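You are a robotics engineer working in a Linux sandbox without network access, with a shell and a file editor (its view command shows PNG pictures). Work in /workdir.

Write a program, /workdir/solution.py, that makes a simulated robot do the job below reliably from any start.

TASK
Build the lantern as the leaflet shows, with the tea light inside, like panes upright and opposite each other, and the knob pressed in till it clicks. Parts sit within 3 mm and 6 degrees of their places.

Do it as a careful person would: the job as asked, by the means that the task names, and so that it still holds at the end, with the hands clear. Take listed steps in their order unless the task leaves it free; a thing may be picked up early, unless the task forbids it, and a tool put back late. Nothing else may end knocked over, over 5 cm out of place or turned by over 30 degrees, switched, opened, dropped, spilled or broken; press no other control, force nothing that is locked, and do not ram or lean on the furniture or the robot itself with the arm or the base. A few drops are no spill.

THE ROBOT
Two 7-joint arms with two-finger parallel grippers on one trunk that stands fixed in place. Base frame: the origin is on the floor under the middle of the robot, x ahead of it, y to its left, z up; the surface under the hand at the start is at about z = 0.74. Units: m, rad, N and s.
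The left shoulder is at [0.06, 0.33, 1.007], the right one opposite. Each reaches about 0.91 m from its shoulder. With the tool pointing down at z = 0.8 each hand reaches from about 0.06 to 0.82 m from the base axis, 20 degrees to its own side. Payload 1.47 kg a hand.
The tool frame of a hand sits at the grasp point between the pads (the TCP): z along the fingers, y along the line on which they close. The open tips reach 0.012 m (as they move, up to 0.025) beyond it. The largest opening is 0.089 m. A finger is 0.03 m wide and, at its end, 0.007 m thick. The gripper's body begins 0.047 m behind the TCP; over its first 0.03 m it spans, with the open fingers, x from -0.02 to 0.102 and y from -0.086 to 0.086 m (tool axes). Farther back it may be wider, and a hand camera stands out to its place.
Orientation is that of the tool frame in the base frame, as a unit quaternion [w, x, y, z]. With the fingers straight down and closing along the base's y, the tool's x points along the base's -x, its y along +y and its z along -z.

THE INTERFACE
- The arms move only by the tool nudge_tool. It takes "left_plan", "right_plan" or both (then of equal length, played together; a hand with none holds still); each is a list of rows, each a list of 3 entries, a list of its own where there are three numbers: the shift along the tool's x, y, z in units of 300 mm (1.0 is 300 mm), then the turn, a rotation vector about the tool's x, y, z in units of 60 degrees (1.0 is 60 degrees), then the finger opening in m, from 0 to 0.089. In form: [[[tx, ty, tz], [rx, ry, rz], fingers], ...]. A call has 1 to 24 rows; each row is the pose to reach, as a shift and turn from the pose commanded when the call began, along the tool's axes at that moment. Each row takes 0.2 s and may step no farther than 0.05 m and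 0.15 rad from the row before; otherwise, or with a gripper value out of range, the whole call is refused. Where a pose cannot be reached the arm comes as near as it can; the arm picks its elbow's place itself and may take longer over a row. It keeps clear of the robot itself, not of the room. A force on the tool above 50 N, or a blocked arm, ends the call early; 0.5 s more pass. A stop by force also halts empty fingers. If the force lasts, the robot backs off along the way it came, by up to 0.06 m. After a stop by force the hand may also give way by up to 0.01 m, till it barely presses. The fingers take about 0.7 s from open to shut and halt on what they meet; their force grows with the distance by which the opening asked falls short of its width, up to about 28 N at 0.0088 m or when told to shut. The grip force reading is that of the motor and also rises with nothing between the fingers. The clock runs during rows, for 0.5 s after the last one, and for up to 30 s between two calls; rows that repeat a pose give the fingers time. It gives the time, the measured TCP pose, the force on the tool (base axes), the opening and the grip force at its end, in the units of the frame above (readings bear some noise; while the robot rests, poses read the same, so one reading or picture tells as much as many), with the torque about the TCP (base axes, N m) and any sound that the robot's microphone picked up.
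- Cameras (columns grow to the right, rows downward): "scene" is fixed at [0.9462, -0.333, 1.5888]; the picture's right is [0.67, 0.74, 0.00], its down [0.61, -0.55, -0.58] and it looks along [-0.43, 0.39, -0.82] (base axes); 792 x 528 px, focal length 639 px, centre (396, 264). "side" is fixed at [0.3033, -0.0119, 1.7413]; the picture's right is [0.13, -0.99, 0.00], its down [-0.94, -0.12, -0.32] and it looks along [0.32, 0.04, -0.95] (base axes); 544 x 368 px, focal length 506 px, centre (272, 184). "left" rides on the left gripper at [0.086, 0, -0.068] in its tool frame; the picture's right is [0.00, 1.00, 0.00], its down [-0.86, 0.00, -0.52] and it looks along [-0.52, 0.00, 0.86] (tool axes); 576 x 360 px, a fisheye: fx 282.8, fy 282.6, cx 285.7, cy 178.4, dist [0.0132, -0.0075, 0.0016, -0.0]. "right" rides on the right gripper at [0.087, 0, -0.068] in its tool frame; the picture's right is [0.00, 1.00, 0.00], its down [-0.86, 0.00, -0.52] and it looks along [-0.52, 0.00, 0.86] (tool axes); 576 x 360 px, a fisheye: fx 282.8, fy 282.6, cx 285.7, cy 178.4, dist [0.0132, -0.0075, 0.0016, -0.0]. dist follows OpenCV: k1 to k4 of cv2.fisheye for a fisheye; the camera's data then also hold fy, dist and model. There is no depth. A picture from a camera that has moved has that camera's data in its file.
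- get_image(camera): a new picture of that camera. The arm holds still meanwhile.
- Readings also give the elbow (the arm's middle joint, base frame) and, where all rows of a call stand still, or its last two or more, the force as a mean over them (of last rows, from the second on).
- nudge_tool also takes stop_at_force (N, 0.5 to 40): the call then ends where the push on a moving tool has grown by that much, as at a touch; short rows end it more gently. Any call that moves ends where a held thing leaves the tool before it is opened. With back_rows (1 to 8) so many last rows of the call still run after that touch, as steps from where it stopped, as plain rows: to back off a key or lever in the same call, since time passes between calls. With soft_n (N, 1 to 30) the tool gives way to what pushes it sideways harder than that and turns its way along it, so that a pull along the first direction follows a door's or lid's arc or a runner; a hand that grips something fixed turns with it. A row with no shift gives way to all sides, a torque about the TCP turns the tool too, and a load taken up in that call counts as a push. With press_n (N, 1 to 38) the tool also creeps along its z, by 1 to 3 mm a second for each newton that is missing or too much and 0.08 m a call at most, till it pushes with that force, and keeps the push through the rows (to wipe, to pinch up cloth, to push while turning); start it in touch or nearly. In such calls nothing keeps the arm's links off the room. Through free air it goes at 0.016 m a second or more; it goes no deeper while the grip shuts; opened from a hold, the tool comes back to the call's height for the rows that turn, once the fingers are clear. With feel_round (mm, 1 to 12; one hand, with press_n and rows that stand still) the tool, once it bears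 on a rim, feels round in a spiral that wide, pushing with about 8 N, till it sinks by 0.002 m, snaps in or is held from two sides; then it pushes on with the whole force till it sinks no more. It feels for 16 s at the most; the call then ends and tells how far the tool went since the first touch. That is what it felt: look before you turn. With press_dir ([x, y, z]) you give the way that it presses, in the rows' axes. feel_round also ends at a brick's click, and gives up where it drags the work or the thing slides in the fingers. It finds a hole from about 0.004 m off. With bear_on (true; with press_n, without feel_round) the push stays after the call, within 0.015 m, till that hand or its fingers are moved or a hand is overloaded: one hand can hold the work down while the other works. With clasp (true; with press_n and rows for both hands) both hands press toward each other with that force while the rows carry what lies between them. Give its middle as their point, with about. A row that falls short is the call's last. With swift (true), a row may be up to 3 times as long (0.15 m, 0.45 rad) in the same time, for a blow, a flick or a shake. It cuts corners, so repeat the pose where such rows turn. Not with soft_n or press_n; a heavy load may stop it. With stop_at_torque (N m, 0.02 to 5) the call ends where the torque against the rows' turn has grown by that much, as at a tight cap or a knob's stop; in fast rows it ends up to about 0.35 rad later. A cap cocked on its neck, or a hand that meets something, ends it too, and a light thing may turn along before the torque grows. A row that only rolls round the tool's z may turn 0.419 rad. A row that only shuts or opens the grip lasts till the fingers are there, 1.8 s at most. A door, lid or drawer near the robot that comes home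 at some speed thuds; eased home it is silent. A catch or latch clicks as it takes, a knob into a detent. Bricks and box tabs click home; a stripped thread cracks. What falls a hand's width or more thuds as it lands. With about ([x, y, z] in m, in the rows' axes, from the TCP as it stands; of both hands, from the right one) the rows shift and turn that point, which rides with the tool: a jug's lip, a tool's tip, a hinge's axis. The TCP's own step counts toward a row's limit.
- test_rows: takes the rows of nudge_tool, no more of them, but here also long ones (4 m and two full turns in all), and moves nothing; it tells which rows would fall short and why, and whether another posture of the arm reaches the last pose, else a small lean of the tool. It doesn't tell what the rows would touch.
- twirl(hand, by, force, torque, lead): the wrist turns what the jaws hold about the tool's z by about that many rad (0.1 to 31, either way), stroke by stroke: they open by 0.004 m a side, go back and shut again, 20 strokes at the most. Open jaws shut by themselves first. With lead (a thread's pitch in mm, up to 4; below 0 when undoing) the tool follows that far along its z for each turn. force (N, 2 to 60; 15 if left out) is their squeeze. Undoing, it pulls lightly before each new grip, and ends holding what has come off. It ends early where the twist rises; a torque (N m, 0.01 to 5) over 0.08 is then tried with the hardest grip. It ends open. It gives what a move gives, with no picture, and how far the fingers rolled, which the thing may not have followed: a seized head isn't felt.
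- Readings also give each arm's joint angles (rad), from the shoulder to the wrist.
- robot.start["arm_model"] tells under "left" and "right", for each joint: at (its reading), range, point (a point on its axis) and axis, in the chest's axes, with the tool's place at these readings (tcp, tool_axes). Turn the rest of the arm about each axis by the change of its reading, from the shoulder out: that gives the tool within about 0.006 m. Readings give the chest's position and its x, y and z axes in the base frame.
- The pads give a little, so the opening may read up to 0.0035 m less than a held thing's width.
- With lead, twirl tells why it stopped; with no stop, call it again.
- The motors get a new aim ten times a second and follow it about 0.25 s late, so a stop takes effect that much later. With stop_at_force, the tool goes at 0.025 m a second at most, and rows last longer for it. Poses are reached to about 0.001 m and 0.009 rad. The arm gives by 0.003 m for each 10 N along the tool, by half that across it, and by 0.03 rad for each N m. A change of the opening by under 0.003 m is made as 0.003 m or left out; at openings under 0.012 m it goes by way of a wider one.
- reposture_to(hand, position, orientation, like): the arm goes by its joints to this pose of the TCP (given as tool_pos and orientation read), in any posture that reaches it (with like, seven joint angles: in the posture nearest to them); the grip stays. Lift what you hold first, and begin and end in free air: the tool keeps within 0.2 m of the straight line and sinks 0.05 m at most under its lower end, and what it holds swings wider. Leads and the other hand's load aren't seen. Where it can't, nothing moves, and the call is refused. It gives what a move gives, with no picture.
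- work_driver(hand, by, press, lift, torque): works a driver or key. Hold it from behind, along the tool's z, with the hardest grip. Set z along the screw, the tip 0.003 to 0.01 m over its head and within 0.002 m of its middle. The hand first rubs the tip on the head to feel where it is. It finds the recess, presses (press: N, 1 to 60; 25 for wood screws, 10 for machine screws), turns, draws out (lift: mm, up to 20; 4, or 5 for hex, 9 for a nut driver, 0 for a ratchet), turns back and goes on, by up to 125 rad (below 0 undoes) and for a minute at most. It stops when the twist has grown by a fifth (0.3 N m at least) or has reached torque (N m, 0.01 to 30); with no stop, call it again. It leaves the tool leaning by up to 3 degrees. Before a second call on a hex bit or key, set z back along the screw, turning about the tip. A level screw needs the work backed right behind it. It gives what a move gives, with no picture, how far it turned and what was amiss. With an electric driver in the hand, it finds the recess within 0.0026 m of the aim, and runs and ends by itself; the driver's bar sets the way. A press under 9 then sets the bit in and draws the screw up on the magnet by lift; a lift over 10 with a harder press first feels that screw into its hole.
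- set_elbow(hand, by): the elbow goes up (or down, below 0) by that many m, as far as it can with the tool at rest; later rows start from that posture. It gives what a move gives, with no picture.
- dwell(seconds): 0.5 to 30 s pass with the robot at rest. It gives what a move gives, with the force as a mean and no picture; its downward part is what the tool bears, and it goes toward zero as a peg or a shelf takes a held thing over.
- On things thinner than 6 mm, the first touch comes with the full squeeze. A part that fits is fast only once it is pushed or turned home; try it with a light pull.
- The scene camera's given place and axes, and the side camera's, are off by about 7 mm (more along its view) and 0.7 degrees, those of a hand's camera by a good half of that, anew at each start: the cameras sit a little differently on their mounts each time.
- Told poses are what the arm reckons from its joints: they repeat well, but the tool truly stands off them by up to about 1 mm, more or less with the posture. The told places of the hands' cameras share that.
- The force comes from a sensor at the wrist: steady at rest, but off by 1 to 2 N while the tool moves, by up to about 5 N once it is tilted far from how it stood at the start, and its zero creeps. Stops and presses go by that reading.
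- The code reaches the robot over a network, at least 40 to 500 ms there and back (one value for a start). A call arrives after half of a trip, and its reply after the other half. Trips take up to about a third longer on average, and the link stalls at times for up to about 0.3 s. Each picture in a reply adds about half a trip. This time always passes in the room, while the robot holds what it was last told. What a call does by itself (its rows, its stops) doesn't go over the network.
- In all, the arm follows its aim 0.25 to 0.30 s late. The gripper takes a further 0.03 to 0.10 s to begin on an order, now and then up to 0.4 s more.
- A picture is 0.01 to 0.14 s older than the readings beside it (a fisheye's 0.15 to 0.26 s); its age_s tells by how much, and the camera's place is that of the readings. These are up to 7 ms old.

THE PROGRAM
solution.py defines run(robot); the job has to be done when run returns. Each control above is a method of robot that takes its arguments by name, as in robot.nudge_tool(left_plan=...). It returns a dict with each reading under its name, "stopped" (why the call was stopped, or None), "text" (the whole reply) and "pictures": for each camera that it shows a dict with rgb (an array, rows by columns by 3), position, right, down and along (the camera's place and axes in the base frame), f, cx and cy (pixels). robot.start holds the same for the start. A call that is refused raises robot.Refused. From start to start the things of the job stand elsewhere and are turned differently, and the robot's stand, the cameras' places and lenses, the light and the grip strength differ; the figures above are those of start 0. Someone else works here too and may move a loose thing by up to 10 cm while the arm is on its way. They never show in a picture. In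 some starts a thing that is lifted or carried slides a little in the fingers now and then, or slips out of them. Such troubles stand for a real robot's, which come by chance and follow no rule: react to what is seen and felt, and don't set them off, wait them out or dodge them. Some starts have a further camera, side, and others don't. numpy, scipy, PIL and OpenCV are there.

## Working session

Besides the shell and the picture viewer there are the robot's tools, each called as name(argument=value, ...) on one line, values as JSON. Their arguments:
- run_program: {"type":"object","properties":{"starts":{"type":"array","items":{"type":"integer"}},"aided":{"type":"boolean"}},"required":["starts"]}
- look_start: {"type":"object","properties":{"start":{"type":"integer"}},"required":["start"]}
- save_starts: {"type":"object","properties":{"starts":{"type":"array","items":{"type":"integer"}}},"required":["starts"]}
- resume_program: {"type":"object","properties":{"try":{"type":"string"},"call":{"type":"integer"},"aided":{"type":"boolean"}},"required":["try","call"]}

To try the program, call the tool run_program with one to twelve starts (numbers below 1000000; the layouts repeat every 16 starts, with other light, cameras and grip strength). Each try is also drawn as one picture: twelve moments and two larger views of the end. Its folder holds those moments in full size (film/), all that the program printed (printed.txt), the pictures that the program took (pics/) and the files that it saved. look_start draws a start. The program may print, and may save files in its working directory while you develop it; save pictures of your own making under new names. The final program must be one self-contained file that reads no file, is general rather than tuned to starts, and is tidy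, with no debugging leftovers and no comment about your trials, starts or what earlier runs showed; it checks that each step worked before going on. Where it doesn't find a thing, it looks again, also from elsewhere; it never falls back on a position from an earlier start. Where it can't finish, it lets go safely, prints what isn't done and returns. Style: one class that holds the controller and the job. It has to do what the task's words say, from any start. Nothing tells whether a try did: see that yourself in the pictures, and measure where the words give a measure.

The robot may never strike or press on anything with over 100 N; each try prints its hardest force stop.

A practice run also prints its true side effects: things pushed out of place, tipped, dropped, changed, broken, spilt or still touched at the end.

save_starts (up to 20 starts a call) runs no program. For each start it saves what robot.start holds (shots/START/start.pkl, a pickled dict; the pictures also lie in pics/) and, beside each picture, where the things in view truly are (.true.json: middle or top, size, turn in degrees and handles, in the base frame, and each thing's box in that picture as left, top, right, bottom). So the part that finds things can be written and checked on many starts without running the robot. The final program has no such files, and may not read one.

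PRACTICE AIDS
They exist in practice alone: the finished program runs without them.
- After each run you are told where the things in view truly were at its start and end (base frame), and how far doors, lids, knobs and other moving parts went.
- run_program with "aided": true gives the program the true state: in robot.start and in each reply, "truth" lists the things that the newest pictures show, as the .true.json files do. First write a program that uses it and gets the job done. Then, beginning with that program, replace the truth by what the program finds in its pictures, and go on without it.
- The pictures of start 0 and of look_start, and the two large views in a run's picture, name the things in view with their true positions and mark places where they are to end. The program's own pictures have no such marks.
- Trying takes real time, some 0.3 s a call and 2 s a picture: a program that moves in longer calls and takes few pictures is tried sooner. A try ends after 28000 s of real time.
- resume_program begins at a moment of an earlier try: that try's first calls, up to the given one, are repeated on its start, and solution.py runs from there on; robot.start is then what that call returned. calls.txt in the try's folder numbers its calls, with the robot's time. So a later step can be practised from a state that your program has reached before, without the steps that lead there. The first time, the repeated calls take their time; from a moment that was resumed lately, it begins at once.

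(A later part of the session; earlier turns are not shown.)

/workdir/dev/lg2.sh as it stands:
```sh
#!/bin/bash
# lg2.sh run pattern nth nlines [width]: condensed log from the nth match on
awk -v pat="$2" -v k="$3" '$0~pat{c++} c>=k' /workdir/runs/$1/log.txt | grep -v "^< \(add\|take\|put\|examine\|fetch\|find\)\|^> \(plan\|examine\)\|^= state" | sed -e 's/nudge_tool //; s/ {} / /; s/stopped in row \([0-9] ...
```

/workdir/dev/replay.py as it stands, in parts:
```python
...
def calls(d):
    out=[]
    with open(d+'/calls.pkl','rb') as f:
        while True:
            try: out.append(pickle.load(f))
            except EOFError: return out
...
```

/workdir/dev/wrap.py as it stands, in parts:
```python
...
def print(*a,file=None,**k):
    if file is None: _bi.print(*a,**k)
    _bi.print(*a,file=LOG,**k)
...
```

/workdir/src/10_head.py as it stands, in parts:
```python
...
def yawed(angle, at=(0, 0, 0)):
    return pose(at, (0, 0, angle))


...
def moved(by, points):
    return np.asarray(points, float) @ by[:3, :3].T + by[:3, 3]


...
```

View /workdir/view/a.png

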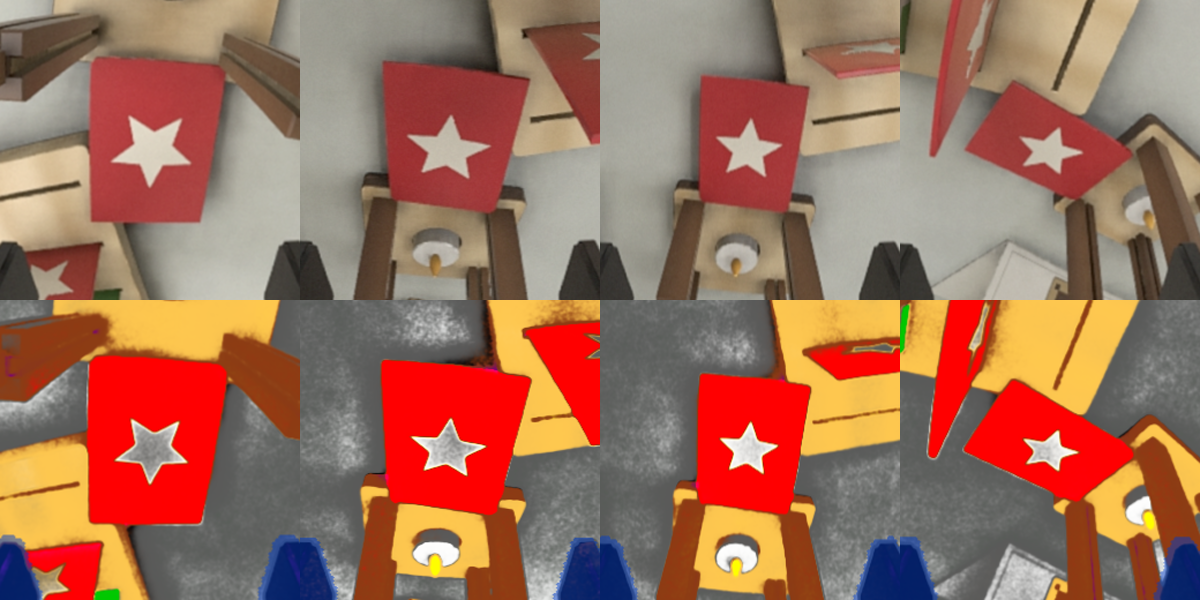

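```bash
cd /workdir && ls view pics | head -30; python - <<'E'
import cv2
im=cv2.imread('/workdir/start0/pics/000_side.png'); print(im.shape)
E
dev/lg2.sh 026_start81 "> take .*red" 3 62 140
```

```text
pics:

view:
a.png
b.png
scenes0.png
scenes1.png
scenes2.png
scenes3.png
(368, 544, 3)
> take ['red pane']
#330 left n=23 p=[369.9 540. 1058.7] w=88.8 F=[0.4, 0.3, -0.2] 
#331 right n=3 p=[369.9 -540.2 1059.] w=80.0 F=[0.0, -0.5, 0.4] 
#332 right n=24 p=[709.9 -55. 886.8] w=80.0 F=[0.1, -0.7, 0.2] 
#333 right n=2 p=[708.9 -53.9 888.4] w=80.0 F=[0.2, -0.6, 0.3] 
#334  fit red pane v=1 q=0.84 at [708.08 23.42 762.03] ERR [1.16 -0.78 1.35] yaw 0.0 tilt 31.5/31
 fit red pane v=5 q=0.86 at [707.74 23.86 761.85] ERR [1.07 -0.22 1.24] yaw 0.1 tilt 31.4/31
#335 right n=2 p=[709.2 -48.7 879.1] w=80.0 F=[0.2, -0.7, 0.2] 
#336 right n=10 {saf5} p=[708.5 -32.9 854.4] w=80.0 F=[0.1, -0.7, 0.6] 
#337 right n=3 p=[708.4 -33. 854.4] w=72.8 F=[0.2, -0.7, 0.2] 
#338 right n=11 p=[708.5 -32.5 909.6] w=72.8 F=[0.1, -0.8, -0.3] 
> put ['right', 'red pane']
#339 right n=20 p=[472.9 97.2 1014.9] w=72.8 F=[0.0, -0.6, -0.1] 
#340 left n=24 p=[361.9 232.2 1335.7] w=88.8 F=[0.3, 0.5, -0.2] 
#341 left n=24 p=[243.9 96.5 1039.3] w=88.8 F=[0.6, -0.2, -0.1] 
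#342 #343  fit base+ v=1 q=0.95 at [512.73 87.48 738.7] ERR [0.73 -0.51 -1.28] yaw -0.3 tilt 0.1/0
 fit base+ v=1 q=0.89 at [513.88 86.05 739.2] ERR [1.87 -1.92 -0.77] yaw -0.5 tilt 0.2/0
 fit post v=2 q=0.96 at [481.69 138.09 752.72] ERR [0.51 0.14 -0.78] yaw 0.4 tilt 0.2/0
 fit post v=2 q=0.91 at [462.17 56.19 752.91] ERR [-0.06 -0.76 -0.6] yaw 0.1 tilt 0.3/0
 fit post v=2 q=0.96 at [481.72 138.14 752.56] ERR [0.63 0.18 -0.94] yaw -0.2 tilt 0.1/0
 fit post v=2 q=0.91 at [462.06 56.24 753.03] ERR [-0.11 -0.74 -0.47] yaw 0.4 tilt 0.2/0
 fit red pane v=2 q=0.79 at [474.34 96.16 904.61] ERR [1.05 -0.34 -0.4] yaw 0.3 tilt 0.6/1
 fit red pane v=2 q=0.75 at [475.87 95.72 905.02] ERR [1.68 -0.58 0.] yaw 0.3 tilt 1.5/1
 fit red pane v=2 q=0.80 at [473.51 95.29 906.31] ERR [-0.31 -1.04 1.3] yaw 0.3 tilt 1.2/1
 fit red pane v=2 q=0.79 at [474.46 96.09 904.66] ERR [1.11 -0.37 -0.34] yaw 0.3 tilt 0.7/1
 fit red pane v=2 q=0.75 at [475.91 95.7 905.04] ERR [1.69 -0.58 0.02] yaw 0.3 tilt 1.6/1
 fit red pane v=2 q=0.62 at [472.04 95.83 906.3] ERR [0.58 -0.59 1.27] yaw 0.3 tilt 1.8/1
 fit red pane v=2 q=0.52 at [475.65 95.59 894.53] ERR [1.88 -0.69 -10.48] yaw 0.3 tilt 1.2/1
 fit red pane v=2 q=0.78 at [474.36 96.16 904.67] ERR [1.01 -0.33 -0.33] yaw 0.4 tilt 0.7/1
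 fit red pane v=2 q=0.46 at [474.29 95.94 876.36] ERR [1.42 -0.69 -28.64] yaw 0.3 tilt 0.4/1
 fit red pane v=2 q=0.49 at [475.36 95.61 884.76] ERR [1.75 -0.74 -20.25] yaw 0.3 tilt 1.0/1
 fit red pane v=2 q=0.62 at [475.5 95.72 901.83] ERR [1.61 -0.56 -3.19] yaw 0.4 tilt 1.3/1
 fit red pane v=2 q=0.43 at [473.66 96.17 868.85] ERR [1.34 -0.69 -36.15] yaw 0.3 tilt 0.8/1
 fit red pane v=2 q=0.47 at [475.09 95.7 874.15] ERR [1.66 -0.79 -30.85] yaw 0.3 tilt 0.7/1
 fit red pane v=2 q=0.49 at [486.45 96.14 881.] ERR [5.74 -0.5 -24.57] yaw 0.3 tilt 8.5/1
 fit red pane v=2 q=0.35 at [469.87 96.73 863.36] ERR [-0.24 -0.46 -41.72] yaw 0.3 tilt 3.2/1
#344 right n=5 p=[471.2 97.2 990.8] w=72.8 F=[0.0, -0.5, -0.1] 
#345 #346  fit base+ v=1 q=0.92 at [512.45 87.9 738.93] ERR [0.45 -0.09 -1.05] yaw -0.3 tilt 0.0/0
 fit base+ v=1 q=0.87 at [513.79 86.22 739.22] ERR [1.78 -1.77 -0.76] yaw -0.5 tilt 0.1/0
 fit post v=2 q=0.92 at [481.43 138.39 753.] ERR [0.14 0.44 -0.5] yaw 0.5 tilt 0.3/0
 fit post v=2 q=0.90 at [461.83 56.54 753.16] ERR [-0.26 -0.41 -0.34] yaw 0.2 tilt 0.1/0
 fit post v=2 q=0.92 at [481.46 138.39 752.85] ERR [0.26 0.47 -0.65] yaw -0.4 tilt 0.2/0
 fit post v=2 q=0.90 at [461.79 56.54 753.29] ERR [-0.3 -0.39 -0.21] yaw 0.6 tilt 0.1/0
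 fit red pane v=2 q=0.82 at [471.99 97.13 880.3] ERR [1.16 0.23 -0.7] yaw 0.4 tilt 0.2/0
#347 right n=4 p=[470.1 98.4 979.6] w=72.8 F=[0.2, -0.3, -0.3] 
#348 right n=4 p=[469.9 96.4 978.8] w=72.8 F=[0.0, -0.7, -0.1] 
#349 right n=4 p=[470.1 96.9 979.] w=72.8 F=[0.1, -0.7, -0.2] 
> insert ['right', 'red pane']
#350 right n=24 {saf4} p=[470.4 96.8 936.7] w=72.8 F=[-0.1, -0.3, 0.1] 
#351 #352  fit base+ v=1 q=0.89 at [512.61 87.7 739.55] ERR [0.59 -0.3 -0.43] yaw -0.4 tilt 0.1/0
 fit base+ v=1 q=0.84 at [513.8 86.34 739.46] ERR [1.77 -1.68 -0.51] yaw -0.4 tilt 0.3/0
 fit post v=2 q=0.96 at [481.69 138.21 753.59] ERR [0.23 0.26 0.09] yaw 0.2 tilt 0.5/0
 fit post v=2 q=0.90 at [462.02 56.48 753.68] ERR [-0.39 -0.56 -0.83] yaw 0.4 tilt 0.5/0
#353 right n=24 {saf4} p=[470.3 96.2 887.1] w=72.8 F=[0.1, -0.6, -0.1] 
#354 right n=2 {saf4} p=[470.5 97. 885.1] w=72.8 F=[0.0, -0.6, 0.6] 
#355 #356  fit base+ v=1 q=0.74 at [512.32 87.67 739.72] ERR [0.31 -0.32 -0.25] yaw -0.3 tilt 0.1/0
 fit base+ v=1 q=0.85 at [512.82 86.48 739.7] ERR [0.81 -1.55 -0.28] yaw 0.1 tilt 0.3/0
 fit post v=2 q=0.92 at [481.44 138.41 753.99] ERR [-0.04 0.42 0.49] yaw 1.3 tilt 0.5/0
 fit post v=2 q=0.88 at [461.61 56.22 754.26] ERR [0.59 -0.16 -0.26] yaw -0.6 tilt 1.5/2
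< insert 1.0s True
#357 right n=3 p=[470.5 96.7 885.2] w=83.2 F=[0.1, -0.5, 0.5] 
#358 right n=6 p=[469.7 97. 924.5] w=83.2 F=[0.1, -0.3, 0.4] 
```

```bash
cd /workdir && dev/lg2.sh 026_start81 "^#358 " 1 75 140 | grep -v "fit \(post\|knob\|roof\|frame\|tea\|pane block\).* v=[3-9]" | head -48; cd dev; python - <<'E'
from replay import *
C=calls('/workdir/runs/026_start81'); last=None
for n,c in enumerate(C):
    if c[0]=='get_image' and n>255:
        T=c[2]['truth']; B=[t for t in T if t['name']=='lantern base']
        if not B: continue
        P=inv(yawed(-13,(512,87,0)))
        s=' | '.join(f"{t['name'].split()[0][:3]} {(moved(P,np.array(t['centre'])*1000)/2).round().astype(int)*2} t{t['tilt']}" for t in T if norm(moved(P,np.array(t['centre'])*1000)[:2])<100 and t is not B[0] and (t['tilt'] or 'pane' in t['name']))
        if s!=last: print(n,s)
        last=s
E
```

```text
#358 right n=6 p=[469.7 97. 924.5] w=83.2 F=[0.1, -0.3, 0.4] 
#359 #360  fit base+ v=1 q=0.57 at [512.5 87.78 740.11] ERR [0.49 -0.21 0.13] yaw -0.2 tilt 0.1/0
 fit base+ v=1 q=0.76 at [512.04 86.41 740.39] ERR [0.06 -1.56 0.42] yaw -1.3 tilt 0.3/0
 fit red pane v=2 q=0.53 at [469.74 96.34 745.57] ERR [9.16 -1.84 -8.55] yaw 1.3 tilt 3.9/7
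> fetch ['red pane']
#361 right n=24 p=[465.5 -454.2 1040.2] w=83.2 F=[-0.3, -0.4, 0.3] 
#362 right n=10 p=[368.4 -539.8 1059.] w=83.2 F=[0.1, -0.6, 0.4] 
#363 left n=11 p=[423.7 96.6 937.7] w=88.8 F=[0.5, -0.1, -0.4] 
#364 #365 left n=24 p=[518.7 80.2 938.2] w=88.8 F=[0.5, 0.2, -0.2] 
#366 #367 left n=7 p=[456.5 103.1 944.6] w=88.8 F=[0.6, 0.1, -0.1] 
#368 #369 left n=20 p=[448.5 140.5 937.7] w=88.8 F=[0.6, -0.1, -0.3] 
#370  fit red pane v=4 q=0.12 at [458.39 90.25 737.37] ERR [7.24 -3.15 -18.56] yaw -7.3 tilt 15.6/7
Setback: the red pane is not where it was seen.
> survey []
#371 left n=16 p=[371.2 539.8 1060.6] w=88.8 F=[0.6, -0.2, -0.2] 
#372 left n=17 p=[531.5 148.4 1035.] w=88.8 F=[0.5, 0.1, -0.2] 
#373 #374 left n=16 p=[522.7 3.3 953.3] w=88.8 F=[0.5, 0.4, -0.1] 
#375 #376 left n=13 p=[386.8 28. 952.6] w=88.8 F=[0.6, 0.1, -0.1] 
#377 #378 left n=10 p=[369.5 133.1 952.9] w=88.8 F=[0.7, 0.1, -0.3] 
#379 #380 left n=24 p=[456.9 200.1 991.] w=88.8 F=[0.7, 0.0, 0.1] 
#381 left n=14 p=[496.1 245.3 1007.7] w=88.8 F=[0.6, 0.1, -0.4] 
#382 > find_lantern []
 fit base+ v=5 q=0.44 at [513.4 87.53 740.29] ERR [1.4 -0.48 0.32] yaw -0.2 tilt 0.0/0
 fit base+ v=5 q=0.44 at [513.4 87.53 740.29] ERR [1.4 -0.48 0.32] yaw -0.2 tilt 0.0/0
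 fit base+ v=5 q=0.43 at [513.4 87.53 740.3] ERR [1.4 -0.48 0.32] yaw -0.2 tilt 0.1/0
 fit base+ v=5 q=0.07 at [541.61 80.92 740.04] ERR [29.61 -7.08 0.06] yaw -0.4 tilt 0.0/0
 fit base+ v=5 q=0.06 at [470.43 97.4 740.03] ERR [-41.57 9.39 0.05] yaw 0.6 tilt 0.0/0
> take_stock []
 fit red pane v=5 q=0.58 at [472.14 95.47 754.59] ERR [1.57 -1.76 0.14] yaw 0.1 tilt 7.5/7
 fit red pane v=5 q=0.21 at [461.62 109.05 746.71] ERR [-0.83 3.89 -7.68] yaw 5.9 tilt 7.0/7
 fit red pane v=5 q=0.60 at [471.9 95.01 754.74] ERR [1.33 -1.94 0.28] yaw -0.1 tilt 7.6/7
 fit red pane v=5 q=0.58 at [471.9 95. 754.77] ERR [1.31 -2.02 0.31] yaw -0.1 tilt 7.6/7
 fit red pane v=5 q=0.59 at [471.86 94.91 754.75] ERR [1.28 -2.04 0.29] yaw 0.0 tilt 7.6/7
< survey 8.3s 
> fetch ['red pane']
#383 left n=16 p=[459.9 98.8 911.] w=88.8 F=[0.7, 0.1, -0.2] 
#384 #385 left n=23 p=[470.9 96.9 910.4] w=88.8 F=[0.7, 0.1, -0.3] 
#386  fit red pane v=2 q=0.68 at [471.68 95.35 754.62] ERR [1.06 -1.93 0.17] yaw -0.0 tilt 7.6/7
< plan 0.9s ('left', 29, 3, 0, 22, 8, 0)
> take ['red pane']
#387 left n=3 p=[470.9 96.9 910.4] w=22.7 F=[0.7, 0.1, -0.1] 
#388 left n=24 p=[461.5 99.3 895.1] w=22.7 F=[0.7, 0.1, -0.1] 
#389 left n=12 p=[456.3 99.2 872.2] w=22.4 F=[0.7, 0.1, -0.1] 
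#390  fit red pane v=1 q=0.11 at [471.11 95.52 754.63] ERR [0.43 -1.79 0.17] yaw 0.4 tilt 7.6/7
Setback: the red pane is not where it was seen.
> survey []
#391 left n=3 p=[456.4 99.3 872.3] w=30.4 F=[0.7, 0.0, -0.1] 
#392 left n=8 p=[451.6 100.9 922.3] w=30.8 F=[0.6, 0.1, -0.3] 
262 red [ 44   0 924] t0
265 red [ 42   0 932] t0
274 red [ 42   0 878] t0
278 red [ 42   0 826] t0
282 gro [ 42  50 808] t7 | red [ 42   2 806] t0
291 red [ 42   0 806] t0
342 red [ 42   0 806] t0 | gre [-14   0 964] t28 | red [-40   0 956] t1
345 red [ 42   0 806] t0 | gre [-16   0 940] t28 | red [-42   0 932] t0
351 red [ 42   0 806] t0 | gre [-16   0 886] t28 | red [-42   0 880] t0
352 red [ 42   0 806] t0 | gre [-16   0 888] t28 | red [-42   0 880] t0
355 gro [-42 -42 808] t2 | red [ 42   0 806] t0 | gre [-16   0 836] t28 | red [-42   0 828] t1
359 gro [-50  44 808] t7 | gro [-50 -42 808] t7 | bat [ -2   0 766] t1 | red [ 42   0 806] t0 | gre [ -2   0 792] t45 | red [-50   0 806] t7
```

```bash
cd /workdir; ls; wc -l src/*.py; cat build.sh; ls runs 2>/dev/null | tail -20
```

```text
build.sh
dev
pics
runs
shots
solution.py
src
start0
view
  187 src/10_head.py
   31 src/20_parts.py
  114 src/25_kinds.py
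  278 src/30_vision.py
  113 src/40_arm.py
  388 src/50_class.py
  598 src/60_job.py
 1709 total
#!/bin/bash
# build.sh [experiment.py] : dev build with logging; build.sh final : clean build
cd /workdir
if [ "$1" = final ]; then cat src/[0-9]*.py > solution.py; else cat src/[0-9]*.py $1 dev/wrap.py > solution.py; fi
python -c "import ast;ast.parse(open('solution.py').read())"
023_start63
023_start64
023_start65
023_start66
023_start69
023_start74
024_start72
024_start73
024_start74
024_start75
024_start76
024_start77
024_start78
024_start79
025_start80
025_start81
025_start88
025_start89
026_start81
026_start82
```

```bash
cd /workdir; cat src/10_head.py src/20_parts.py src/25_kinds.py
```

```text
"""Builds the wooden lantern with two arms, guided by the two hand cameras and by touch.

Lengths are in millimetres and angles in degrees (joints in radians); a pose is a 4 x 4 matrix.
Every thing is modelled as a few coloured convex solids. The models serve to find things in
pictures, to measure them by their edges, and to keep the hands clear of them.
"""
import contextlib
import itertools
from types import SimpleNamespace as Record

import cv2
import numpy as np
from numpy.linalg import inv, norm
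from scipy import ndimage
from scipy.spatial import ConvexHull
from scipy.spatial.transform import Rotation

HANDS = ('left', 'right')
TABLE = 740.0
ANY_WAY = (3, 3, 3, 8, 8, 8)
LIGHT, DARK, RED, GREEN, WHITE, BRASS, PLAIN, BLACK = range(8)


def other_hand(hand):
    return HANDS[hand == 'left']


def among(thing, things):
    return any(thing is other for other in things)


def pose(at=(0, 0, 0), turn=(0, 0, 0)):
    result = np.eye(4)
    result[:3, :3] = Rotation.from_rotvec(turn, degrees=True).as_matrix()
    result[:3, 3] = at
    return result


def yawed(angle, at=(0, 0, 0)):
    return pose(at, (0, 0, angle))


def raised(height):
    return pose((0, 0, height))


def moved(by, points):
    return np.asarray(points, float) @ by[:3, :3].T + by[:3, 3]


def turn_of(matrix):
    return Rotation.from_matrix(matrix[..., :3, :3]).as_rotvec(degrees=True)


def tilt_of(where):
    return np.degrees(np.arccos(np.clip(where[2, 2], -1, 1)))


def levelled(where, height):
    return yawed(np.degrees(np.arctan2(where[1, 0], where[0, 0])), (*where[:2, 3], height))


def carry(things, goal):
    """Moves things as one, the first of them to a goal."""
    change = goal @ inv(things[0].pose)
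    for thing in things:
        thing.pose = change @ thing.pose


def unit(vectors):
    return vectors / (norm(vectors, axis=-1, keepdims=True) + 1e-12)


def slab(width, depth, low, high, at=(0, 0), corner=0.0):
    """Vertices of a box, its upright edges cut back by corner."""
    return [(at[0] + sx * (width / 2 - a), at[1] + sy * (depth / 2 - b), z)
            for sx in (-1, 1) for sy in (-1, 1) for z in (low, high) for a, b in {(corner, 0), (0, corner)}]


def lathed(*rings, sides=20):
    """Vertices of a round body through rings of (radius, height)."""
    angles = np.arange(sides) * 2 * np.pi / sides
    return [(r * np.cos(a), r * np.sin(a), z) for r, z in rings for a in angles]


def shape(*solids, up=(0, 0, 1)):
    """Faces, edge samples and skin samples of solids given as (vertices, side colour, cap colour).

    White stands out from the table only on faces that look up.
    """
    faces, colours, edges, skin = [], [], [], []
    for vertices, side, cap in solids:
        hull = ConvexHull(vertices)
        _, first, face_of = np.unique(hull.equations.round(4) + 0.0, axis=0, return_index=True, return_inverse=True)
        planes, face_of = hull.equations[first], face_of.ravel()
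        colour = np.where(abs(planes[:, 2]) > 0.9, cap, side)
        colour[(colour == WHITE) & (planes[:, :3] @ up < 0.5)] = PLAIN
        faces.append(planes)
        colours.append(colour)
        for triangle, neighbours, face in zip(hull.points[hull.simplices], hull.neighbors, face_of):
            for k, other in enumerate(face_of[neighbours]):
                a, b = np.delete(triangle, k, 0)
                length = norm(b - a)
                if face < other and length > 1.2:
                    count, trim = int(length // 3) + 1, min(1.5, length / 3) / length
                    for share in trim + (np.arange(count) + 0.5) / count * (1 - 2 * trim):
                        edges.append([*(a + share * (b - a)), *unit(b - a), *planes[face, :3], *planes[other, :3],
                                      colour[face], colour[other]])
            steps = int(norm(triangle - np.roll(triangle, 1, 0), axis=1).max() // 5) + 1
            mix = np.array([(i, j, steps - i - j) for i in range(steps + 1) for j in range(steps + 1 - i)]) / steps
            skin.append(np.c_[mix @ triangle, np.tile([*planes[face, :3], colour[face]], (len(mix), 1))])
    most = max(map(len, faces))
    skin = np.vstack(skin)
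    result = Record(faces=np.array([np.resize(f, (most, 4)) for f in faces]), edges=np.array(edges),
                    colours=np.array([np.resize(c, most) for c in colours]),
                    low=skin[:, :3].min(0), high=skin[:, :3].max(0))
    result.middle, result.radius = (result.low + result.high) / 2, norm(result.high - result.low) / 2
    skin = skin[np.unique(np.c_[skin[:, :3] // 4, skin[:, 3:].round()], axis=0, return_index=True)[1]]
    skin = np.random.default_rng(0).permutation(skin[distance(result, skin[:, :3] + 0.3 * skin[:, 3:6]) > 0])
    result.skin, result.normals, result.tints = skin[:, :3], skin[:, 3:6], skin[:, 6].astype(int)
    result.probes = outline_probes(result)
    return result


def outline_probes(form):
    """Pairs of points just inside and outside a shape's edges: inner, outer, edge, two normals, colour, crease."""
    edges = form.edges.copy()
    swap = edges[:, 12] > edges[:, 13]
    edges[swap, 6:] = edges[swap][:, [9, 10, 11, 6, 7, 8, 13, 12]]
    points, first, second, crease = edges[:, :3], edges[:, 6:9], edges[:, 9:12], edges[:, 12:13] != edges[:, 13:]
    outward = unit(np.where(crease, second - first * (first * second).sum(1, keepdims=True), first + second))
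    inner, outer = points - 3.5 * outward, points + 4 * outward
    inner = np.where(distance(form, inner)[:, None] > 0.1, points - 2 * outward, inner)
    keep = (edges[:, 12] < PLAIN) & (distance(form, outer) > np.where(crease[:, 0], 0.5, 2))
    keep &= ~crease[:, 0] | (distance(form, inner + 0.3 * first) > 0)
    return np.random.default_rng(0).permutation(np.c_[inner, outer, points, first, second, edges[:, 12], crease][keep])[:120]


def distance(form, points):
    """How far points lie outside a shape, measured square to its faces; below zero inside."""
    heights = points @ form.faces.reshape(-1, 4)[:, :3].T + form.faces[..., 3].ravel()
    return heights.reshape(len(points), *form.faces.shape[:2]).max(2).min(1)


def cast(things, origin, rays):
    """Depth and colour of what rays from origin meet first; PLAIN where they meet no thing."""
    depth, colour = np.full(len(rays), np.inf), np.full(len(rays), PLAIN)
    for thing in things:
        form, start = thing.shape, moved(inv(thing.pose), origin)
        local = rays @ thing.pose[:3, :3]
        near = np.flatnonzero(norm(np.cross(local, form.middle - start), axis=1) < form.radius)
        if not len(near):
            continue
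        slope = (local[near] @ form.faces.reshape(-1, 4)[:, :3].T).reshape(len(near), *form.faces.shape[:2]) + 1e-12
        reach = -(form.faces[..., :3] @ start + form.faces[..., 3]) / slope
        entries = np.where(slope < 0, reach, -np.inf)
        enter = entries.max(2)
        enter[(enter > np.where(slope > 0, reach, np.inf).min(2)) | (enter < 0)] = np.inf
        rows, solid = np.arange(len(near)), enter.argmin(1)
        nearer = enter[rows, solid] < depth[near]
        depth[near[nearer]] = enter[rows, solid][nearer]
        colour[near[nearer]] = form.colours[solid, entries[rows, solid].argmax(1)][nearer]
    return depth, colour


def project(view, points):
    """Pixels of points in a fisheye view."""
    local = (points - view.pose[:3, 3]) @ view.pose[:3, :3]
    aside = np.hypot(local[..., 0], local[..., 1]) + 1e-9
    angle = np.arctan2(aside, local[..., 2])
    bent = angle * np.polyval(view.lens, np.minimum(angle, 1.4) ** 2)
    return local[..., :2] * (bent / aside)[..., None] * view.focal + view.centre


def rays_of(view, pixels):
    flat = (pixels - view.centre) / view.focal
    angle = bent = norm(flat, axis=-1) + 1e-9
    for _ in range(4):
        angle = bent / np.polyval(view.lens, angle ** 2)
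    return np.concatenate([flat * (np.sin(angle) / bent)[..., None], np.cos(angle)[..., None]], -1) @ view.pose[:3, :3].T


def sample(image, pixels):
    """Interpolated values of an image at a table of pixels."""
    return cv2.remap(image, pixels.astype(np.float32), None, cv2.INTER_CUBIC, borderMode=cv2.BORDER_REPLICATE)


# The parts. Each has its origin in the middle of the face that it stands on in the lantern.
CORNERS = [(-42, -42), (42, -42), (42, 42), (-42, 42)]
TEA_LIGHTS = [shape((lathed((18.7, 0), (18.7, 22.3)), WHITE, WHITE),
                    (lathed((2.5, 22.3), (4.5, 27.5), (4, 32), (0.8, 41.5), sides=10), BRASS, BRASS),
                    up=pose(turn=(0, tilt, 0))[2, :3]) for tilt in range(0, 181, 45)]
SHAPES = {
    'base': shape((slab(119.2, 119.2, 0, 14, corner=5), BLACK, LIGHT),
                  *[(slab(9, 9, 13, 14.05, at), LIGHT, BLACK) for at in CORNERS]),
    'tea light': TEA_LIGHTS[0],
    'post': shape((slab(18, 18, 0, 105), DARK, DARK), (slab(8, 8, -8, 113), DARK, DARK)),
    'red pane': shape((slab(73, 3, 0, 104), RED, RED)),
    'green pane': shape((slab(73, 3, 0, 104), GREEN, GREEN)),
    'frame': shape(*[(moved(yawed(90 * k), slab(118.8, 31.9, 0, 7, (0, 43.45), 0)), BLACK, LIGHT) for k in range(4)],
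                   *[(slab(10, 10, -0.05, 7.05, at), LIGHT, BLACK) for at in CORNERS]),
    'roof': shape((slab(52, 52, -6, 0), DARK, DARK), (slab(71.6, 71.6, 0, 6, corner=2), DARK, DARK),
                  (slab(57.6, 57.6, 6, 12, corner=2), DARK, DARK), (slab(43, 43, 12, 18, corner=2), DARK, DARK),
                  (slab(26, 26, 18, 34), DARK, DARK), (lathed((3.1, 33), (3.1, 34.05), sides=8), DARK, BLACK)),
    'knob': shape((lathed((1.7, -6), (2.4, -5), (2.4, 0), sides=10), BRASS, BRASS),
                  (lathed((5.5, 0), (5.5, 15), sides=16), BRASS, BRASS),
                  (lathed((7, 14), (9, 16), (9, 21.5), (6.5, 24), sides=16), BRASS, BRASS)),
    'post block': shape((slab(256, 56, 0, 16, corner=3), LIGHT, LIGHT)),
    'pane block': shape((slab(200, 100, 0, 23, corner=3), LIGHT, LIGHT)),
    'frame rest': shape((slab(110, 110, 0, 13), BLACK, BLACK)),
}




def shape_of(name, where):
    """The shape of a thing in a pose. A tilted tea light is taken to have tipped about its own y."""
    return TEA_LIGHTS[round(tilt_of(where) / 45)] if name == 'tea light' else SHAPES[name]
def pinch(point, yaws, width, bites, spare=16, swings=range(-180, 180, 10), cost=0):
    """Grasps about a point of a part: the tool's pose in the part's frame, for each way round, swing and depth."""
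    return [Record(tool=pose(point) @ yawed(yaw) @ pose(turn=(0, 180 + swing, 0)) @ raised(bite - finger_tip(width)),
                   width=width, opening=min(89, width + spare), cost=cost + 9 * rank)
            for yaw in yaws for swing in swings for rank, bite in enumerate(bites)]


def finger_tip(opening):
    """How far the finger tips reach beyond the grasp point."""
    return np.sqrt(55 ** 2 - (opening / 2 - 9) ** 2) - 30


def lying(turn, height, span, step):
    return [(yawed(yaw) @ pose(turn=turn), TABLE + height) for yaw in np.arange(0, span, step)]


def kind(count, rests, fallen=(), grasps=(), turns=(0,), flip=None, depth=0, play=0.0, shorts=(0,), sag=0):
    """Describes things of which there are count.

    rests and fallen are their attitudes as laid out and as they may come to lie. The turns about the upright,
    and the flip, leave a part looking the same. It goes into its seat by depth, has some sideways play there,
    and is let go one of the shorts above it. A long part can slide down in the fingers by sag and still be held.
    """
    return Record(count=count, rests=rests, fallen=list(fallen), grasps=grasps, turns=turns,
                  flips=[np.eye(4)] + [flip] * (flip is not None), depth=depth, play=play, shorts=shorts, sag=sag)


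def errand_to(goal, cost=0, slot=None, turn=0, short=0, via=()):
    """Where a part is to go: into a slot, with a turn and let go short of its seat, or on to the table, via some poses."""
    return Record(goal=goal, cost=cost, slot=slot, turn=turn, short=short, via=via)


def turned_over(height, axis):
    return raised(height) @ pose(turn=180 * unit(np.array(axis, float)))


def rim_grasps(offset, height, *details):
    """Grasps across any one side of a square ring."""
    return [Record(**{**vars(grasp), 'tool': yawed(turn) @ grasp.tool})
            for turn in QUARTERS for grasp in pinch((0, offset, height), (0, 180), *details, (-10, 0, 10))]


def end_grasps(rest, middle, length):
    """Grasps from above that take a lying part by its two ends, with the middle or the side of the fingers."""
    return [Record(tool=inv(rest) @ yawed(yaw, (middle, aside, 0.8 + finger_tip(length))) @ pose(turn=(0, 180, 0)),
                   width=length, opening=length + 14, cost=60 + abs(aside)) for yaw in (90, 270) for aside in (0, -8, 8)]


UPRIGHT, QUARTERS, ALL_ROUND = (0, 0, 0), range(0, 360, 90), range(0, 360, 15)
PANE = kind(2, lying(UPRIGHT, 5, 180, 4), lying((90, 0, 0), 1.5, 360, 4),
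            pinch((0, 0, 90), (0, 180), 3, (36, 18, 10), 20)
            + [grasp for height in (92, 52, 14) for grasp in pinch((0, 0, height), (90, 270), 73, (6, 1.2), 7, cost=40)],
            (0, 180), depth=113, play=0.6, shorts=(22, 46, 72), sag=20)
KINDS = {
    'frame': kind(1, lying(UPRIGHT, 14, 90, 5), lying(UPRIGHT, 0, 90, 5), rim_grasps(43.45, 3.5, 32, (2.6, 0), 14),
                  QUARTERS, turned_over(7, (1, 0, 0)), depth=8, play=1.6),
    'base': kind(1, lying(UPRIGHT, 0, 90, 5), (), rim_grasps(36.6, 10, 46.5, (2.5, 0), 7), QUARTERS),
    'post': kind(4, lying(UPRIGHT, 16, 90, 15), lying((0, 90, 0), 9, 180, 4),
                 pinch((0, 0, 95), QUARTERS, 18, (35, 20, 12, 7, 2, -3)) + pinch((0, 0, 109), QUARTERS, 8, (3,), cost=90),
                 flip=turned_over(105, (1, 1, 0)), depth=8, play=1.0, sag=20),
    'red pane': PANE,
    'green pane': PANE,
    'roof': kind(1, lying(UPRIGHT, 6, 90, 8), lying((180, 0, 0), 34, 90, 8) + lying((129, 0, 0), 31.5, 360, 8),
                 pinch((0, 0, 26), QUARTERS, 26, (6.5, 3, 0), 20) + pinch((0, 0, 3), QUARTERS, 71.6, (3, -8), 14, cost=90)
                 + pinch((0, 0, 16.5), QUARTERS, 71.6, (8,), 14, (-90, -80, 80, 90), cost=90),
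                 QUARTERS, depth=6, play=1.4),
    'tea light': kind(1, lying(UPRIGHT, 0, 1, 1), lying((0, 90, 0), 19, 360, 15) + lying((0, 133, 0), 28.9, 360, 15),
                      pinch((0, 0, 14), ALL_ROUND, 38, (4, 0), 18, range(-180, 180, 15)), ALL_ROUND, depth=9, play=1.6),
    'knob': kind(1, lying((0, 79, 0), 5.4, 360, 12), lying((180, 0, 0), 24, 1, 1),
                 pinch((0, 0, 19), range(0, 360, 30), 18, (7.5, 5, 2.5), 14) + end_grasps(pose((0, 0, 5.4), (0, 79, 0)), 9, 30),
                 ALL_ROUND, depth=6, play=1.0),
    'post block': kind(1, lying(UPRIGHT, 0, 180, 3)),
    'pane block': kind(1, lying(UPRIGHT, 0, 180, 4)),
    'frame rest': kind(1, ()),
}
TUMBLED = [(pose(turn=turn), None) for turn in Rotation.random(1500, 0).as_rotvec(degrees=True)]
# The leaflet's steps: each part and its place on the base. A post's grooves face its own x and y.
LEAFLET = [('tea light', raised(5)),
           *[('post', yawed(90 * k, (*at, 14))) for k, at in enumerate(CORNERS)],
           *[('red pane', yawed(0, (0, y, 14))) for y in (-42, 42)],
           *[('green pane', yawed(90, (x, 0, 14))) for x in (-42, 42)],
           ('frame', raised(119)), ('roof', raised(126)), ('knob', raised(160))]
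# Where a part is tried if it does not go in, in units of its play.
TRIALS = [(0, 0), (0, 0), (0, 1), (0, -1), (1, 0), (-1, 0), (1, 1), (-1, -1), (1, -1), (-1, 1)]


def table_attitudes(name):
    spec, skin = KINDS[name], SHAPES[name].skin
    return [(turn, height) for turn, height in spec.rests + spec.fallen if moved(turn, skin)[:, 2].min() + height < TABLE + 1]


def mishaps(name):
    """Families of attitudes in which a part may be found after a fall: on the table, or on other things at any height."""
    spec = KINDS[name]
    if name == 'tea light':
        return [spec.fallen[:24], spec.fallen[24:]] + [
            [(turn, None) for turn, _ in lying((0, tilt, 0), 0, 360, 15)] for tilt in (15, 45, 90, 135)]
    return [spec.fallen, [(turn, None) for turn, _ in spec.rests + spec.fallen], TUMBLED] if spec.fallen else []


def bedded(part):
    """A part's pose, made exact if it is close to lying on the bare table. A round part on its side gets its y level."""
    spec, where = KINDS[part.kind], part.pose
    if spec.turns == ALL_ROUND and abs(where[2, 2]) < 0.99:
        where = where @ yawed(np.degrees(np.arctan2(-where[2, 1], -where[2, 0])))
    middle = moved(where, part.shape.middle)
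    for (turn, height), flip, spin in itertools.product(table_attitudes(part.kind), spec.flips, QUARTERS):
        up = (where @ flip @ yawed(spin))[:3, :3] @ turn[2, :3]
        gap = middle[2] - height - moved(turn, part.shape.middle)[2]
        if up[2] > 0.995 and abs(gap) < 2.5:
            return pose(middle - (0, 0, gap), np.degrees(np.cross(up, (0, 0, 1)))) @ pose(-middle) @ where
    return where
```

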